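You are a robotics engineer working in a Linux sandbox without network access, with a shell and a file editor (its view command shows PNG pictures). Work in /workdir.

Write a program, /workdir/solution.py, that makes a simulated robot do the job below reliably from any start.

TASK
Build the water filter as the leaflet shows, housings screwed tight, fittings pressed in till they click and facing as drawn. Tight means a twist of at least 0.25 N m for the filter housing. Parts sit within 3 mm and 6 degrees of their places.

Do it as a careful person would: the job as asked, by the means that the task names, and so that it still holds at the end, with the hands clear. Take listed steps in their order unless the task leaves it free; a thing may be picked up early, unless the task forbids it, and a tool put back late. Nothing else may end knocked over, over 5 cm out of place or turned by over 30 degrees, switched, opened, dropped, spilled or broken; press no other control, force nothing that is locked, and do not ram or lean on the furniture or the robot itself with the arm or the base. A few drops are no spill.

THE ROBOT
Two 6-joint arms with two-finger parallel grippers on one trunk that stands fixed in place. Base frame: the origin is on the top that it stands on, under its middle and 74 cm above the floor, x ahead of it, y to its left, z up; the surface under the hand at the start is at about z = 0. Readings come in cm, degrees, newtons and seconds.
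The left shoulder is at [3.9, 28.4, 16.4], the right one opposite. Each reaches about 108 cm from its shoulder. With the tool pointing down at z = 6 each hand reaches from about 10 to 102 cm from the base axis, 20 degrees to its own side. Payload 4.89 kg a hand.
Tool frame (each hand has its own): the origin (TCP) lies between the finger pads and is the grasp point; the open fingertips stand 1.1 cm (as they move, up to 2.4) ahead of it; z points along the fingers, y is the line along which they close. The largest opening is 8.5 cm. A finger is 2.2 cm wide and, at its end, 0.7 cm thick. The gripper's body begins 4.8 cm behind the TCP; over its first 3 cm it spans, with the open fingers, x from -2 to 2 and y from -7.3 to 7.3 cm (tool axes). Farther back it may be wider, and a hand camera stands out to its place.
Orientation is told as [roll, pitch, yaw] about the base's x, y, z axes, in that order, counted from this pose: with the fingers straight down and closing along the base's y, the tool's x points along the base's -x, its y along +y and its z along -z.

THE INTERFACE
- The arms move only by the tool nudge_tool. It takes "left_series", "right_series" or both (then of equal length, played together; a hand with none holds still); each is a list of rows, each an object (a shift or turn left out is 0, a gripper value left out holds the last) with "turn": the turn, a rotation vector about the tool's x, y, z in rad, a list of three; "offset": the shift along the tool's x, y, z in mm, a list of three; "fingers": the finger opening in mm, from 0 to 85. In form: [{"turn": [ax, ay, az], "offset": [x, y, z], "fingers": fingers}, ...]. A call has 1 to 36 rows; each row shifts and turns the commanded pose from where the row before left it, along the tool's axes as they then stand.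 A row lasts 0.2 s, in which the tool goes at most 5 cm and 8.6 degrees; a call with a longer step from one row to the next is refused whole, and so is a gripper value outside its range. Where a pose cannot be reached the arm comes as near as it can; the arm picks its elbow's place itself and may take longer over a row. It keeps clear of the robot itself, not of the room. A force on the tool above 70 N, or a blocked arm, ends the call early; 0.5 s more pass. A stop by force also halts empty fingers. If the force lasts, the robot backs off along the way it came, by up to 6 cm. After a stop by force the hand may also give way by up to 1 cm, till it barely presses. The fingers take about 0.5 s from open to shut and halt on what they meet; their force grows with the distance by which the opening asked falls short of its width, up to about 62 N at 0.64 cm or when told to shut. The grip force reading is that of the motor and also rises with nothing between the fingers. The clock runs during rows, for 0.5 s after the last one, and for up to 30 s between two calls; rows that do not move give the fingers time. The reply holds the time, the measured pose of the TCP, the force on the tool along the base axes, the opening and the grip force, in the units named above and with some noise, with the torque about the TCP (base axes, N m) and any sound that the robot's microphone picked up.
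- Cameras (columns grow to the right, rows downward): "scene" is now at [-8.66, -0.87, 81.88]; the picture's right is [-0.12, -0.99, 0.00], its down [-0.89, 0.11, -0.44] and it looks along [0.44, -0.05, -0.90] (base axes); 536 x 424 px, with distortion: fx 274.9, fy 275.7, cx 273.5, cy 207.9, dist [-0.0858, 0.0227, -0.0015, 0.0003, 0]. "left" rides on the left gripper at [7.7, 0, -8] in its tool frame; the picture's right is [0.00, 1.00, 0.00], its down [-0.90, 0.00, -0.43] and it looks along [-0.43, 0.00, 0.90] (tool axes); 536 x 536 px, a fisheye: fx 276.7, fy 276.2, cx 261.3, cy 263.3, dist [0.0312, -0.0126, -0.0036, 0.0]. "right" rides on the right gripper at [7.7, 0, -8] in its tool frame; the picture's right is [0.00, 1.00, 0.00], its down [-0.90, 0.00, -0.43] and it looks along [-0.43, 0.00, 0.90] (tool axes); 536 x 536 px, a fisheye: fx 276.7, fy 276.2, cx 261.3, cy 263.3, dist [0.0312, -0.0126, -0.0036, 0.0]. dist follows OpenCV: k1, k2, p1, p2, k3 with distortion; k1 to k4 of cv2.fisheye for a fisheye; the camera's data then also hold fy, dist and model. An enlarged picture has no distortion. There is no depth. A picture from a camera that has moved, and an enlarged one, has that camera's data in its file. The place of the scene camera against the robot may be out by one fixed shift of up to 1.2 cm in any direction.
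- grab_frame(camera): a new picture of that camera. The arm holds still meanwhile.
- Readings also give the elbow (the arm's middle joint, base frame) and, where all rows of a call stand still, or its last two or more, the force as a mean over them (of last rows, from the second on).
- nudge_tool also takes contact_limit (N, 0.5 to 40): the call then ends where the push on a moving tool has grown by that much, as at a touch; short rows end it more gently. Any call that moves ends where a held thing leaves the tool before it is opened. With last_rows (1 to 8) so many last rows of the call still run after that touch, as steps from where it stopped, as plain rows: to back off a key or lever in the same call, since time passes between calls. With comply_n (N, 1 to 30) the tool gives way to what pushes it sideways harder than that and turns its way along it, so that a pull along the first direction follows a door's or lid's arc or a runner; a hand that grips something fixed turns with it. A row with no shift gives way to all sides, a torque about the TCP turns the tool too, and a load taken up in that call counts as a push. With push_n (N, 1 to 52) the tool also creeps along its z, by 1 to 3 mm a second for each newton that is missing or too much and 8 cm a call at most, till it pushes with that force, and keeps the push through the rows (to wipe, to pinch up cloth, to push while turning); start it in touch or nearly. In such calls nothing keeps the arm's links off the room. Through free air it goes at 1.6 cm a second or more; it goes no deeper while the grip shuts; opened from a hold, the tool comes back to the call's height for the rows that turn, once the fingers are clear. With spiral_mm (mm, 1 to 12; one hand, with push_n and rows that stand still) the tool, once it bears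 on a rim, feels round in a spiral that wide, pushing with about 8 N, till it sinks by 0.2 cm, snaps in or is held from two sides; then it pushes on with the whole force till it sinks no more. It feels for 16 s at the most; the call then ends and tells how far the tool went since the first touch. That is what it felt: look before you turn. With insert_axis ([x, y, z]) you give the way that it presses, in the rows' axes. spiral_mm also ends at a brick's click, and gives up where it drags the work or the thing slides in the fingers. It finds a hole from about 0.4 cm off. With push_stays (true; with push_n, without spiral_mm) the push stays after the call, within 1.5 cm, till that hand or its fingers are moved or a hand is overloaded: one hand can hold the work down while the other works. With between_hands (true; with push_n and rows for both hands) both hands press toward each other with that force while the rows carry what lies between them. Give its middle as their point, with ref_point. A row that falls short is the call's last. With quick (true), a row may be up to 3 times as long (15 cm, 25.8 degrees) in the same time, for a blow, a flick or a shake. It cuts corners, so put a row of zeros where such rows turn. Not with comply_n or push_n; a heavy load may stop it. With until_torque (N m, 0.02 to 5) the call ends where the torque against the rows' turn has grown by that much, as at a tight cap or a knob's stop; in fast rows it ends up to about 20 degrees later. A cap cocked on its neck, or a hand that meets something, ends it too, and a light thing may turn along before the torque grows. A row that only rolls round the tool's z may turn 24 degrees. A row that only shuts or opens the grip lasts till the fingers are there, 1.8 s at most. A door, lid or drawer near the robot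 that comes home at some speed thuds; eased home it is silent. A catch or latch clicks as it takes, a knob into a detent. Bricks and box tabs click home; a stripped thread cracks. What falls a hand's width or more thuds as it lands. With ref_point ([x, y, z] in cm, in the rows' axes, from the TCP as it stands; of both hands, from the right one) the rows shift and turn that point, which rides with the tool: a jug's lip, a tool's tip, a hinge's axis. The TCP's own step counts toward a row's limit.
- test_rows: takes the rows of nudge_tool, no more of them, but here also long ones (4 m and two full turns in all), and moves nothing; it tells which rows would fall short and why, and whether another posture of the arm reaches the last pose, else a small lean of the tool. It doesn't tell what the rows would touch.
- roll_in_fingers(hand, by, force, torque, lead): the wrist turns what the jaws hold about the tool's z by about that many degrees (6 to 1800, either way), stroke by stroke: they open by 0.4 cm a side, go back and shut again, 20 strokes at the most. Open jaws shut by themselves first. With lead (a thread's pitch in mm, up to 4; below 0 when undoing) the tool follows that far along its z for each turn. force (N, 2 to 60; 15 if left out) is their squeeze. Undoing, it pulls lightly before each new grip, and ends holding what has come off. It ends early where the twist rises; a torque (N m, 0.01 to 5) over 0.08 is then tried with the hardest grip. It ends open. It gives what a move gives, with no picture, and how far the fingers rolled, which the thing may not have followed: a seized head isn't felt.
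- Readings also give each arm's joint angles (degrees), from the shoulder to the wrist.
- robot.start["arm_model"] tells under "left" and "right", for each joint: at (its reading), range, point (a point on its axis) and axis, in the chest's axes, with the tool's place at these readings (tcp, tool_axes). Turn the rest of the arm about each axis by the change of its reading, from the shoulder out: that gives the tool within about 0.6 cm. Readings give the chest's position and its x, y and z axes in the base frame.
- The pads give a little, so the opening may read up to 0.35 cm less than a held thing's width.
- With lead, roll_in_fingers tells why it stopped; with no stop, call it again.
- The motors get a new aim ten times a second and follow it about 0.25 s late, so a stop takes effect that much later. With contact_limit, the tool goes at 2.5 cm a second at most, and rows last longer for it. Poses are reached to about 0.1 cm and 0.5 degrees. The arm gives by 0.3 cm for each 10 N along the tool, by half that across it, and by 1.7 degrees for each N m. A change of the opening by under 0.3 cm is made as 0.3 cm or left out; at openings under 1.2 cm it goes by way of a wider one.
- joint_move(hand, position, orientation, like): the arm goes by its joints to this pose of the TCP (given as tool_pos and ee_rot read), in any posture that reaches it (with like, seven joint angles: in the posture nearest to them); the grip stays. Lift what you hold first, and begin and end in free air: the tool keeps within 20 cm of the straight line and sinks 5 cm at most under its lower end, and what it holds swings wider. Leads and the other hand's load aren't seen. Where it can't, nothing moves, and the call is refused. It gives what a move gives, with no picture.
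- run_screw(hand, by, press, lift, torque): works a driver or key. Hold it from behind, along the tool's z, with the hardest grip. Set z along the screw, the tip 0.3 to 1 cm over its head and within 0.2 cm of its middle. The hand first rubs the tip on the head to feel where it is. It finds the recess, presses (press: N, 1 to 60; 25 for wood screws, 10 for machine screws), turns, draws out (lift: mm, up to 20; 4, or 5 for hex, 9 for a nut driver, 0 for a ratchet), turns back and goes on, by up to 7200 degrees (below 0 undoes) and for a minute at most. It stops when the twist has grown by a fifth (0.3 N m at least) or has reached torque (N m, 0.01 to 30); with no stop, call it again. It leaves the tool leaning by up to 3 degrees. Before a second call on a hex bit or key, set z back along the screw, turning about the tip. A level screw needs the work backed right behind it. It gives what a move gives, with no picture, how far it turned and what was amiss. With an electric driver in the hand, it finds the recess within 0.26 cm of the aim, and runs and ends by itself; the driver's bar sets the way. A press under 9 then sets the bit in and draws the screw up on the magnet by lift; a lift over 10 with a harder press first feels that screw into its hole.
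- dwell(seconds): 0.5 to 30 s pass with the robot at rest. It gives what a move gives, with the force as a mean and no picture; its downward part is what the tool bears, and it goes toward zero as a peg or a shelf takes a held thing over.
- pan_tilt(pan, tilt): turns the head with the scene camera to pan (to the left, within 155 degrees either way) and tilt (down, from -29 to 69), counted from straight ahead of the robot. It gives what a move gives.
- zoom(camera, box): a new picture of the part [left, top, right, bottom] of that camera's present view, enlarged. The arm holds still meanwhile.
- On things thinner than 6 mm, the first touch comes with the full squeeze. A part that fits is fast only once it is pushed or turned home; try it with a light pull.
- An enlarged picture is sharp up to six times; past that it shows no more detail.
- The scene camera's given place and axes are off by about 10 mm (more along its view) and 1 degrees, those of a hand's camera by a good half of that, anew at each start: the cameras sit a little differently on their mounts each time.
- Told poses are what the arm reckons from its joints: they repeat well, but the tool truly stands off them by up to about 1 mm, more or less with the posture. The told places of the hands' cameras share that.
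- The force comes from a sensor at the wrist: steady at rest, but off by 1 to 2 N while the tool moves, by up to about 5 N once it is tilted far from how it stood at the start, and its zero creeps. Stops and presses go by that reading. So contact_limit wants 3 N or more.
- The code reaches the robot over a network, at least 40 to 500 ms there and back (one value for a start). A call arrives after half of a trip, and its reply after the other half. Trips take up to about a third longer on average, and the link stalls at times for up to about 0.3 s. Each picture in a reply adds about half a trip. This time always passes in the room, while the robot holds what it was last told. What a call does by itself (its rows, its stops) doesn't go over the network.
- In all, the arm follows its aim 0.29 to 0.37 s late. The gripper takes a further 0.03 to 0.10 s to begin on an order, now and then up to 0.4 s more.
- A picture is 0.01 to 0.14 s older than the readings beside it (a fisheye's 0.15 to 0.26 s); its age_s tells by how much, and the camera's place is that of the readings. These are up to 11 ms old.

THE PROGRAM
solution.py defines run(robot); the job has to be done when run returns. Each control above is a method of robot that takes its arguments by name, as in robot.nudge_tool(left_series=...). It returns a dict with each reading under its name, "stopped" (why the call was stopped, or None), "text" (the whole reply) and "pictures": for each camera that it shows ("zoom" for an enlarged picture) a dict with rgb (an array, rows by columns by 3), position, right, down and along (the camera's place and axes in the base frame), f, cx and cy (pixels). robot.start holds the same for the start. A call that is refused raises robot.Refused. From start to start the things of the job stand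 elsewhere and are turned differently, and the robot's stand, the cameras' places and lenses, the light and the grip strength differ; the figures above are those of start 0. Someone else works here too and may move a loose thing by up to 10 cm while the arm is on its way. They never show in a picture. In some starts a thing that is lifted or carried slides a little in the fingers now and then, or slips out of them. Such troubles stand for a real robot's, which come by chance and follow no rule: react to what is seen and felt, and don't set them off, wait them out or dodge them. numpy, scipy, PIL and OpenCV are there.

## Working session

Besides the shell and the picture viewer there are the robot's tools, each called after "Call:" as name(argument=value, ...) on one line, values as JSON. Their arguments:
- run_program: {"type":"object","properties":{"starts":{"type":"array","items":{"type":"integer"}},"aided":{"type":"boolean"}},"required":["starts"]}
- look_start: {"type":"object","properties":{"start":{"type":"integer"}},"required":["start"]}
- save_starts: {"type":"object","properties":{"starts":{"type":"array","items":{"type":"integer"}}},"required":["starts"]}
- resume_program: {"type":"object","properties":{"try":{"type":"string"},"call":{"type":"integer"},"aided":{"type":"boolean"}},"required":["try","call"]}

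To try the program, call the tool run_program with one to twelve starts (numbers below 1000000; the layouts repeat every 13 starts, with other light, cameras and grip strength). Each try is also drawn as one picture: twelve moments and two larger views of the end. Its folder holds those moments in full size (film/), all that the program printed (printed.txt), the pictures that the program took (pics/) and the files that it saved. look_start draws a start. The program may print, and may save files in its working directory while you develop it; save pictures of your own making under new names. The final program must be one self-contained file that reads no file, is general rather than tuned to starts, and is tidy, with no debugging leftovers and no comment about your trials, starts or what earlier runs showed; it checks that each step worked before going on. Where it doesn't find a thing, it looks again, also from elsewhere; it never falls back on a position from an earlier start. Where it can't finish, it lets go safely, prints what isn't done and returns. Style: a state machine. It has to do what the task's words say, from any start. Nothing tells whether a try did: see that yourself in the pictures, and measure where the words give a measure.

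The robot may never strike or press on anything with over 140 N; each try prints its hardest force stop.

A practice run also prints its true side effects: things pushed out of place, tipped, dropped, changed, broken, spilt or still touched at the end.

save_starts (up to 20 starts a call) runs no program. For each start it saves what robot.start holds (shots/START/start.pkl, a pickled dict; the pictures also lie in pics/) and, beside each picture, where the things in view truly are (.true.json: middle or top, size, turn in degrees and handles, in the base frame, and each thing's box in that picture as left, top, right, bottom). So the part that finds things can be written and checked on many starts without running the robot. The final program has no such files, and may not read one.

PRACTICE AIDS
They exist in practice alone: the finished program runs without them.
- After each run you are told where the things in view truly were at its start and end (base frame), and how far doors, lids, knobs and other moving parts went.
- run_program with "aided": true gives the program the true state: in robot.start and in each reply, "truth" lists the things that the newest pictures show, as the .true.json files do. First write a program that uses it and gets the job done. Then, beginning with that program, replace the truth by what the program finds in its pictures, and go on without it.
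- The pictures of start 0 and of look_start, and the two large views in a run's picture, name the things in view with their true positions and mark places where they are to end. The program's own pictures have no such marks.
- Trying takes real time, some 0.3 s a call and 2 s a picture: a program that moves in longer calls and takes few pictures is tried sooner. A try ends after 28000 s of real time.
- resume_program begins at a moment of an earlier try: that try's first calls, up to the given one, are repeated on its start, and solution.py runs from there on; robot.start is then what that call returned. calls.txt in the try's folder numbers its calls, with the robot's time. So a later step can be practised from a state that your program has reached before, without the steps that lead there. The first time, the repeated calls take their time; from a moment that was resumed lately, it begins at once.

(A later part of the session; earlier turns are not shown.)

```bash
cd /workdir && cat src/40_arm.py src/50_motion.py
```

```text
# ------------------------------------------------------------------------------------ the arms

DOWN = np.diag([-1.0, 1.0, -1.0])
PAD_LENGTH, PAD_HALF_WIDTH, WIDEST = 3.75, 1.1, 8.5
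CAMERA_MOUNT = pose((7.7, 0, -8), np.array([[0, 1, 0], [-0.9015, 0, -0.4329], [-0.4329, 0, 0.9015]]).T)
ROW_SHIFT, ROW_TURN, ROWS_PER_CALL, FINEST_STEP = 4.6, 8.2, 36, 0.1


def fingertip(opening):
    """How far the fingertips stand ahead of the TCP."""
    return np.sqrt(5.715 ** 2 - (opening / 2 - 0.535) ** 2) - 3.265


def pad_marks(opening):
    """The lines of the finger pads that show sharply to the hand's own camera."""
    lines = np.array([[(1.1, 0.145, -3.6), (1.1, 0.145, -0.4)], [(1.1, 0.655, -3.4), (1.1, 0.655, -0.5)],
                      [(-1.1, 0, -3.5), (-1.1, 0, -0.5)], [(1.1, 0.1, -0.3), (1.1, 0.6, -0.3)],
                      [(1.1, 0.2, -3.69), (1.1, 0.6, -3.69)]]) + (0, opening / 2, fingertip(opening))
    return Shape(lines=np.vstack([lines, lines * (1, -1, 1)]), step=0.06)


class Gripper:
    """The gripper at one opening: as a shape that hides things, and as balls that may not touch any."""

    _known = {}

    @classmethod
    def at(cls, opening):
        opening = round(float(np.clip(opening, 0, WIDEST)) * 20) / 20
        if opening not in cls._known:
            cls._known[opening] = cls(opening)
        return cls._known[opening]

    def __init__(self, opening):
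        y, tip = opening / 2, fingertip(opening)
        knuckle, pivot = np.array([0, y + 0.8, tip - 4.5]), np.array([0, 1.3, -8.0])
        elbow = np.array([0, y + 2.75, tip - 5.25])
        crank = np.array([0, np.interp(opening, (0, 4, 8.5), (5.8, 6.3, 6.6)), -6.5 - 0.29 * opening])
        pad = [(x, y + dy, tip - dz, 0) for x in (-1.1, -0.37, 0.37, 1.1) for dy in (0, 0.7)
               for dz in (0, 0.55, 1.2, 2.0, 2.9, PAD_LENGTH)]
        finger = [(x, y + 1.35, tip - dz, 0) for x in (-0.8, 0, 0.8) for dz in (0.75, 1.5, 2.4, 3.3)]
        for start, end, count, spread in ((knuckle, pivot, 6, (-1.3, 0, 1.3)), (knuckle, elbow, 3, (-0.7, 0.7)),
                                          (elbow, crank, 5, (-0.6, 0.6))):
            for k, centre in enumerate(np.linspace(start, end, count)):
                finger += [np.r_[centre + X * x * (0.65 if k == 0 else 1), 0.65] for x in spread]
        finger += [(0, 1, -6.4, 1.6), (0, 2.4, -8.5, 2.1), (-3.9, 0.8, -9.9, 1.7), (-3.9, 0.8, -11.3, 1.7),
                   (8.2, 0.9, -10.2, 1.95), (2.3, 1.6, -11.7, 1.3), (-2.3, 1.6, -11.7, 1.3)]
        half = np.vstack([pad, finger])
        self.balls = np.vstack([half, half * (1, -1, 1, 1), [(5.3, 0, -12, 1)],
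                                [(0, 0, z, 4) for z in (-13.5, -16, -19, -22)]])
        self.hull = self.balls[(self.balls[:, 3] > 1) | (np.arange(len(self.balls)) % 3 == 0)]
        self.on_pad = np.zeros(len(self.balls), bool)
        self.on_pad[:len(pad)] = self.on_pad[len(half):len(half) + len(pad)] = True
        boxes = [box((-1.15, s * y, tip - PAD_LENGTH - 0.5), (1.15, s * (y + 1.4), tip)) for s in (-1, 1)]
        boxes.append(box((-2, -2.6, -11), (2, 2.6, -4.8)))
        tubes = [tube((a + X * x) * (1, s, 1), (b + X * x) * (1, s, 1), 0.75) for s in (-1, 1)
                 for a, b, x in ((knuckle, pivot, 1.25), (knuckle, pivot, 0), (knuckle, elbow, 0.7), (elbow, crank, 0.6))]
        self.shape = Shape(tubes, boxes)


class Trouble(Exception):
    """A step did not go as planned."""


class Link:
    """The line to the robot. It keeps the newest readings and notes when a click is heard."""

    def __init__(self, robot):
        self.robot, self.readings, self.clicked = robot, robot.start, False

    def call(self, tool, **arguments):
        try:
            reply = getattr(self.robot, tool)(**arguments)
        except self.robot.Refused as refusal:
            raise Trouble(f'{tool} was refused: {refusal}') from refusal
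        if 'left_tool_pos' in reply:
            self.readings = reply
        self.clicked |= any(sound in str(reply.get('heard')) for sound in ('snap', 'click'))
        return reply


class Arm:
    """One arm: its readings, its kinematics, and moves along given poses."""

    def __init__(self, link, side):
        self.link, self.side = link, side
        start = link.robot.start
        model, self.real = start['arm_model'][side], [0, 1, 3, 4, 5, 6]
        chest = pose(start['chest position'], np.array(start['chest axes']).T)
        self.points = carry(chest, model['point'])[self.real]
        self.axes = unit(np.array(model['axis'])[self.real] @ chest[:3, :3].T)
        self.zero, self.limits = np.array(model['at'])[self.real], np.array(model['range'])[self.real] + (5, -5)
        self.home = chest @ pose(model['tcp'], Rotation.from_matrix(np.array(model['tool_axes']).T).as_matrix())
        p, a = self.points, self.axes
        self.wrist = p[5] + a[5] * ((p[4] - p[5]) @ a[5])
        self.roll_sense = np.sign(a[5] @ self.home[:3, 2])
        self.outward = 1 if side == 'left' else -1
        self.aim = self.T
        self.camera = Camera(side, start['pictures'][side])

    def reading(self, name):
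        return np.array(self.link.readings[f'{self.side}_{name}'], float)

    @property
    def T(self):
        return pose(self.reading('tool_pos'), Rotation.from_euler('xyz', self.reading('ee_rot'), True).as_matrix() @ DOWN)

    @property
    def q(self):
        return self.reading('joint angles')[self.real]

    @property
    def width(self):
        return float(self.reading('grip_width'))

    def joints(self, T, margin=0.0):
        """The joint angles for a tool pose in the arm's usual posture; None if it can't be taken."""
        p, a = self.points, self.axes
        G = T @ inverse(self.home)
        wrist = carry(G, self.wrist)
        out, offset = (wrist - p[0]) * (1, 1, 0), (self.wrist - p[0]) @ a[1]
        if np.linalg.norm(out) < abs(offset) + 3:
            return None
        lean = np.degrees(np.arccos(offset / np.linalg.norm(out)))
        t0 = angle_about(a[0], a[1], out) - lean * np.sign(angle_about(a[0], a[1], self.wrist - p[0]))
        back = turn(a[0], -t0)
        wrist, R = p[0] + back @ (wrist - p[0]), back @ G[:3, :3]
        hinge = cross(a[1], R @ a[5])
        if np.linalg.norm(hinge) < 0.25:
            return None
        bend = angle_about(a[1], a[4], unit(hinge) * np.sign(a[4] @ cross(a[1], a[5])))
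        level = turn(a[1], bend)
        t4 = angle_about(a[4], a[5], level.T @ R @ a[5])
        t5 = angle_about(a[5], a[4], turn(a[4], -t4) @ level.T @ R @ a[4])
        upper, fore, span = (v - a[1] * (v @ a[1]) for v in
                             (p[2] - p[1], p[3] - p[2], wrist + level @ (p[3] - self.wrist) - p[1]))
        cos = (span @ span - upper @ upper - fore @ fore) / (2 * np.linalg.norm(upper) * np.linalg.norm(fore))
        if abs(cos) > 0.97:
            return None
        rest = angle_about(a[1], upper, fore)
        fold = np.sign(rest) * np.degrees(np.arccos(cos)) - rest
        t1 = angle_about(a[1], upper + turn(a[1], fold) @ fore, span)
        q = self.zero + [t0, t1, fold * np.sign(a[2] @ a[1]), (bend - t1 - fold) * np.sign(a[3] @ a[1]), t4, t5]
        middle = self.limits.mean(axis=1)
        q = middle + wrap(q - middle)
        return q if ((q > self.limits[:, 0] + margin) & (q < self.limits[:, 1] - margin)).all() else None

    def bones(self, q):
        """The links as (start, end, radius), from the foot to the wrist."""
        p, frames, G = self.points, [], np.eye(4)
        for point, axis, degrees in zip(p, self.axes, q - self.zero):
            G = G @ pivoted(np.eye(4), turn(axis, degrees), point)
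            frames.append(G)
        shoulder, elbow, forearm, hinge, wrist = (carry(frames[k], v) for k, v in
                                                  ((0, p[1]), (1, p[2]), (2, p[3]), (3, p[4]), (4, self.wrist)))
        upper = carry(frames[1], p[2] + self.axes[1] * ((p[1] - p[2]) @ self.axes[1]))
        return [(p[0] * (1, 1, 0), p[0], 7.0), (p[0], shoulder, 7.0), (shoulder, upper, 6.0), (upper, elbow, 6.5),
                (elbow, forearm, 4.6), (forearm + 2.6 * unit(forearm - hinge), hinge, 4.6),
                (hinge + 1.5 * unit(hinge - wrist), wrist, 4.6)]

    def links(self, q):
        return Shape([tube(a - r * unit(b - a), b + r * unit(b - a), r) for a, b, r in self.bones(q)]), np.eye(4)

    def pieces(self):
        """The arm and its gripper as they now stand, as (shape, pose)."""
        return [self.links(self.q), (Gripper.at(self.width).shape, self.T)]

    def rolled(self, T, last_joint):
        """T turned about the tool's z so that the last joint stands at that angle."""
        q = self.joints(T, -11)
        return None if q is None else T @ flat_pose(0, 0, (last_joint - q[5]) * self.roll_sense)

    def line(self, A, B, fineness=1):
        """Closely spaced poses on the straight way from A to B, on which the last joint stays within its range."""
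        qa, qb = self.joints(A, -11), self.joints(B, -11)
        if qa is None or qb is None:
            return None
        lean = turn_vector(swing(A[:3, 2], B[:3, 2]))
        n = fineness * int(1 + max(np.linalg.norm(B[:3, 3] - A[:3, 3]) / 1.5, np.linalg.norm(lean) / 2.5, abs(qb[5] - qa[5]) / 2.5))
        poses = []
        for s in np.arange(1, n) / n:
            R = Rotation.from_rotvec(lean * s, True).as_matrix() @ A[:3, :3]
            poses.append(self.rolled(pose(A[:3, 3] + s * (B[:3, 3] - A[:3, 3]), R), qa[5] + s * (qb[5] - qa[5])))
            if poses[-1] is None:
                return None
        if max(turn_between(*pair) for pair in zip([A] + poses, poses + [B])) > ROW_TURN:
            return self.line(A, B, 2 * fineness) if fineness < 4 else None
        return poses + [B]

    def rows(self, poses, opening=None):
        rows, last = [], self.aim
        for T in poses:
            step = inverse(last) @ T
            rows.append({'offset': (10 * step[:3, 3]).tolist(), 'turn': np.radians(turn_vector(step[:3, :3])).tolist()})
            if opening is not None:
                rows[-1]['fingers'] = 10 * float(np.clip(opening, 0, WIDEST))
            last = T
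        return rows

    def play(self, poses, opening=None, **options):
        """Moves through the poses, one row each. Returns why it ended early, or None."""
        for k in range(0, len(poses), ROWS_PER_CALL):
            batch = poses[k:k + ROWS_PER_CALL]
            reply = self.link.call('nudge_tool', **{self.side + '_series': self.rows(batch, opening)}, **options)
            stopped = reply['stopped'] or ('out of reach' if 'out of reach' in reply['text'] else None)
            self.aim = self.T if stopped or 'push_n' in options else batch[-1]
            if stopped:
                return stopped
        return None

    def straight(self, T, stride=2.5, rest=0, **options):
        """A short straight move, followed by `rest` rows of standing still."""
        A = self.aim
        spin = turn_vector(A[:3, :3].T @ T[:3, :3])
        n = int(max(np.linalg.norm(T[:3, 3] - A[:3, 3]) / stride, np.linalg.norm(spin) / ROW_TURN)) + 1
        poses = [pose(A[:3, 3] + s * (T[:3, 3] - A[:3, 3]), A[:3, :3] @ Rotation.from_rotvec(spin * s, True).as_matrix())
                 for s in np.arange(1, n + 1) / n]
        return self.play(poses + [T] * rest, **options)

    def feel(self, T, force, stride=0.5):
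        """Moves straight towards T until the tool meets that force. Returns how far from T it ended."""
        self.straight(T, stride, contact_limit=force)
        return np.linalg.norm(self.T[:3, 3] - T[:3, 3])

    def settle(self, T, point=(0, 0, 0)):
        """Moves to a pose close by in free air, and makes up for what is left over at a point of the tool."""
        for _ in range(3):
            now = self.T
            miss = carry(T, point) - carry(now, point)
            rough = turn_between(now, T) > 0.7
            if not rough and np.abs(miss).max() < 0.62 * FINEST_STEP:
                break
            self.aim = now
            if self.straight(T if rough else shifted(now, np.round(miss / FINEST_STEP) * FINEST_STEP), rest=1):
                raise Trouble('the hand met something while taking aim')
        self.aim = T

    def spin(self, degrees, step, **options):
        """Rolls the tool about its own axis. Returns why it ended early, or None."""
        angles = np.linspace(0, degrees, 2 + int(abs(degrees) / step))[1:]
        for k in range(0, len(angles), ROWS_PER_CALL):
            start = self.aim @ flat_pose(0, 0, -angles[k - 1] if k else 0)
            stopped = self.play([start @ flat_pose(0, 0, a) for a in angles[k:k + ROWS_PER_CALL]], **options)
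            if stopped:
                return stopped
        return None

    def fingers(self, opening):
        self.play([self.aim], opening)


def bone_balls(bones):
    return np.vstack([np.c_[np.linspace(a, b, n), np.full(n, r)] for a, b, r in bones
                      for n in [2 + int(np.linalg.norm(b - a) / r + 0.01)]])


def bone_gap(balls, bones):
    """The least distance between balls and bones."""
    start, end, radius = (np.array(v) for v in zip(*bones))
    span, sight = end - start, balls[:, None, :3] - start
    part = np.clip((sight * span).sum(axis=2) / (span * span).sum(axis=1), 0, 1)
    return (np.linalg.norm(sight - part[..., None] * span, axis=2) - radius - balls[:, 3:]).min()


def paced(start, poses, strides):
    """Picks from closely spaced poses those that make rows of at most the given strides."""
    rows, last = [], start
    for T, ahead, stride in zip(poses, poses[1:], strides):
        if np.linalg.norm((ahead - last)[:3, 3]) > stride or turn_between(last, ahead) > ROW_TURN:
            rows.append(T)
            last = T
    return rows + poses[-1:]


# ------------------------------------------------------------------------ moving among things

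MAST = Shape([tube((0, 0, 0), (0, 0, 5), 5.0), tube((-3.5, 0, 10), (-11, 0, 80), 3.0)], [box((-8, -2.5, 4), (3, 2.5, 13))])
UNSEEN = Shape(boxes=[box((23, -60, 0), (60, 60, 19))])
GRIPPER_COVER = Shape([tube((2, 0, -24), (2, 0, 4), 10)])
WAY_MARGIN, LINK_MARGIN = 1.8, 2.0
CLEAR_SIGHT = turn(Y, -12) @ Z


def share_in_sight(eye, shape, T, bodies):
    points = carry(T, shape.skin()[::max(1, len(shape.skin()) // 24), :3])
    hidden = np.zeros(len(points), bool)
    for other, place in bodies:
        back = inverse(place)
        hidden |= other.first_hit(carry(back, eye), carry(back, points)) < 0.98
    return 1 - hidden.mean()


class World:
    """What is known about the table: the filter base, the boards, the parts, and the room around."""

    def __init__(self):
        self.base, self.leaflet, self.boards, self.things, self.room = None, None, {}, [], []

    def bodies(self, *without):
        fixed = [(BOARDS[side], T) for side, T in self.boards.items()] + [(BASE, self.base)]
        return fixed + [thing.body for thing in self.things if thing not in without]

    def loose(self, kind=None):
        return [thing for thing in self.things if not thing.seat and kind in (None, thing.kind)]

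    def missing(self):
        """How many parts of each kind have no known place."""
        counts = {kind: kind.count - sum(thing.kind is kind for thing in self.things) for kind in KINDS.values()}
        return {kind: count for kind, count in counts.items() if count}

    def move_base(self, T):
        """Takes a new pose for the base, and with it for the parts that sit in it."""
        for thing in self.things:
            if thing.seat:
                thing.T = T @ inverse(self.base) @ thing.T
        self.base = T

    def set_room(self, *covers):
        """Shuts off the leaflet's stand, the walls with the window sill, and the covers."""
        left, right = max(self.boards['left'][1, 3] + 28.5, 56.5), self.boards['right'][1, 3] - 45
        walls = [box((-50, left, 0), (100, 120, 150)), box((-50, left - 3, 45), (100, 120, 51)),
                 box((-50, -120, 0), (100, right, 150)), box((self.leaflet[0, 3] + 18, -120, 0), (120, 120, 150))]
        self.room = [(Shape(boxes=[box((-1, -22.5, -2), (16, 22.5, 31))]), self.leaflet)]
        self.room += [(shape, np.eye(4)) for shape in (Shape(boxes=walls), *covers)]


class Hand(Arm):
    """An arm that finds its own way among the things, with or without a load.

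    Only one hand works at a time; the other one waits in its parking place."""

    def __init__(self, link, side, world):
        super().__init__(link, side)
        self.world, self.other, self.dice = world, None, np.random.default_rng(0)
        self.held, self.grip, self.firm_grip, self.held_width = None, None, None, 0.0
        self.parking = pose((48, 36 * self.outward, 46), DOWN)
        self.parked = [self.links(self.joints(self.parking)), (GRIPPER_COVER, self.parking)]

    def link_gaps(self, poses, margin=0.0):
        """How far the arm keeps from the room and the robot at each pose; None if one can't be taken."""
        hull, links, own = Gripper.at(WIDEST).hull, [], []
        for T, gripper in zip(poses, posed(hull, poses)):
            q = self.joints(T, margin)
            if q is None:
                return None
            bones = self.bones(q)
            links.append(np.vstack([bone_balls(bones[2:]), gripper]))
            own.append(min(bone_gap(gripper, bones[:3] + bones[4:5]), bone_gap(bone_balls(bones[5:]), bones[:3])))
        links = np.array(links)
        links_only = gaps(links[:, :-len(hull)], self.world.bodies(self.held)).min(axis=1)
        room = gaps(links, self.world.room + [(MAST, np.eye(4))] + self.other.parked, table=False).min(axis=1)
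        return np.minimum(np.minimum(own, links_only), room)

    def can_take(self, poses):
        found = self.link_gaps(poses, 1.5)
        return found is not None and found.min() >= LINK_MARGIN

    def tool_gaps(self, poses):
        """How far the gripper and its load keep from the things at each pose."""
        balls = Gripper.at(self.width).balls
        if self.held:
            balls = np.vstack([balls, posed(self.held.kind.shape.skin(), [self.grip])[0]])
        return gaps(posed(balls, poses), self.world.bodies(self.held) + self.world.room).min(axis=1)

    @staticmethod
    def corners(A, B):
        """Lists of corners for a way from A to B, the low and direct ones first."""
        low, high = sorted((A[2, 3], B[2, 3]))
        yield []
        for height in np.r_[np.arange(low + 3, high, 4), high + np.array([0, 2.5, 5, 8, 12, 16, 21, 27])]:
            if height < 52:
                yield [raised(T, height - T[2, 3]) for T in (A, B) if T[2, 3] < height]
        for height, x in itertools.product((24, 34, 42), (32, 40, 48)):
            start, end = (raised(T, max(height, high) - T[2, 3]) for T in (A, B))
            yield [start, shifted(start, X * (x - A[0, 3])), shifted(end, X * (x - B[0, 3])), end]

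    def way_out(self, T, is_clear):
        """Corners from T to an upright pose in the open, found by trying short random steps; empty if there are none."""
        side = self.outward * np.clip(self.outward * T[1, 3], -5, 32)
        goal = self.rolled(pose((40, side, 38), DOWN), np.clip(self.joints(T, -11)[5], -150, 150))
        paths, grown = [[T]], True
        for _ in range(250):
            last = paths[-1][-1]
            for rest in ([raised(last, max(30 - last[2, 3], 1)), goal], [goal]) if grown else ():
                if is_clear([last] + rest):
                    return paths[-1] + rest
            path = paths[self.dice.integers(len(paths))]
            twist = np.r_[self.dice.normal(0, 3, 3) + Z - path[-1][:3, 2], self.dice.normal(0, 0.12, 3)]
            step = twisted(path[-1], twist, path[-1][:3, 3])
            grown = is_clear([path[-1], step])
            paths += [path + [step]] if grown else []
        return []

    def routes(self, A, B):
        """Clear ways from A to B, each as the poses of its rows: the plain ones, then winding ones with less room."""
        ends, link_ends = self.tool_gaps([A, B]), self.link_gaps([A, B], -11)
        if link_ends is None:
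            return
        link_need = min(LINK_MARGIN, link_ends.min() - 0.3)

        def rows(stops, widening=0.04):
            found = []
            for start, end in zip(stops, stops[1:]):
                poses = self.line(start, end)
                if poses is None:
                    return []
                places, free = np.array(poses)[:, :3, 3], self.tool_gaps(poses)
                need = np.minimum(*(gap - 0.15 + widening * np.linalg.norm(places - T[:3, 3], axis=1) for gap, T in zip(ends, (A, B))))
                links = self.link_gaps(poses) if (free >= np.minimum(need, WAY_MARGIN)).all() else None
                if links is None or links.min() < link_need:
                    return []
                found += paced(start, poses, np.clip(1.2 * np.minimum(free, links + 0.5), 1.5, ROW_SHIFT))
                found += [end] if free[-1] < WAY_MARGIN and end is not B else []
            return found

        yield from filter(None, (rows([A] + via + [B], 0.15) for via in self.corners(A, B)))
        for _ in range(2):
            tail = self.way_out(B, rows)
            head = tail and self.way_out(A, rows)
            yield from filter(None, [head and rows(head + tail[::-1])])

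    def travel(self, T, patience=4, guarded=True):
        """Goes to T by a clear way, feeling its way at a low end. Returns False, without moving, if there is none."""
        self.aim = self.T
        for rows in itertools.islice(self.routes(self.aim, T), patience):
            probe = [rows[k] for k in np.unique(np.linspace(0, len(rows) - 1, ROWS_PER_CALL).round().astype(int))]
            if 'fall short' not in self.link.call('test_rows', **{self.side + '_series': self.rows(probe)})['text']:
                near = [T[2, 3] < 20 and np.linalg.norm((row - T)[:3, 3]) < 6 for row in rows].count(True)
                stopped = (self.play(rows[:-near]) or self.play(rows[-near:] + [T], contact_limit=12) if near and guarded
                           else self.play(rows + [T] * 2))
                if stopped:
                    raise Trouble(f'the move ended early: {stopped}')
                return True
        return False

    def go(self, T):
        if not self.travel(T, 12):
            raise Trouble('there is no clear way')

    def park(self):
        if np.linalg.norm(self.T[:3, 3] - self.parking[:3, 3]) > 1:
            self.go(self.parking)

    def has_load(self):
        return self.held is not None and self.width > self.held_width - 0.3

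    def let_go(self, spare, distance):
        """Opens the fingers by `spare` and draws the hand back along its own axis."""
        self.fingers(max(self.width, self.held_width if self.held else 0) + spare)
        self.held = None
        self.straight(backed(self.aim, distance), 1.0, rest=1)

    def picture(self, point, width):
        """An enlarged picture of what lies round the point."""
        part = self.camera.box_around(self.T @ CAMERA_MOUNT, point, width)
        reply = self.link.call('zoom', camera=self.side, box=part)
        if self.held:
            self.held.T = self.T @ self.grip
        return View(self.camera, reply['pictures']['zoom'], self.pieces() + self.other.pieces())

    def look(self, point, distance, width, count, earlier=(), subject=None, rolling=0.0, along=(0, 0, 0)):
        """Adds pictures of the point to the earlier views, each from another side, until there are `count`.

        With a subject (shape, pose, bodies around it), it prefers places from which little of that is
        hidden; with `rolling`, places in which the camera is rolled differently; with `along`, a sight that way."""
        views = list(earlier)
        for _ in range(count - len(views)):
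            offers, now = [], self.q
            for lean, azimuth in [(0, 0)] + [(18, a) for a in range(0, 360, 60)] + [(34, a) for a in range(0, 360, 30)]:
                sight = turn(Z, azimuth) @ turn(Y, lean) @ -Z
                worth = min([angle(sight, point - view.eye) for view in views] + [45]) if views else -0.5 * lean
                worth += 70 * share_in_sight(point - distance * sight, *subject) if subject else 0
                worth += 40 * abs(sight @ along)
                for roll, more in itertools.product(range(0, 360, 45), (0, 8)):
                    R = turn(Z, roll) @ DOWN
                    R = swing(R @ CLEAR_SIGHT, sight) @ R
                    T = pose(point - (distance + more) * sight - R @ CAMERA_MOUNT[:3, 3], R)
                    q = self.joints(T, 5)
                    if q is not None:
                        novelty = min([angle(R[:, 1], view.T[:3, 0]) for view in views] + [120])
                        effort = 0.07 * np.abs(q - now).max() + 0.1 * angle(R[:, 2], -Z) + 2 * more
                        offers.append((effort - worth - rolling * novelty, len(offers), T))
            clear = (T for _, _, T in sorted(offers) if self.tool_gaps([T])[0] > 3 and self.can_take([T]))
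            if not any(self.travel(T, guarded=False) for T in itertools.islice(clear, 6)):
                raise Trouble('there is no place to look from')
            views.append(self.picture(point, width))
        return views
```

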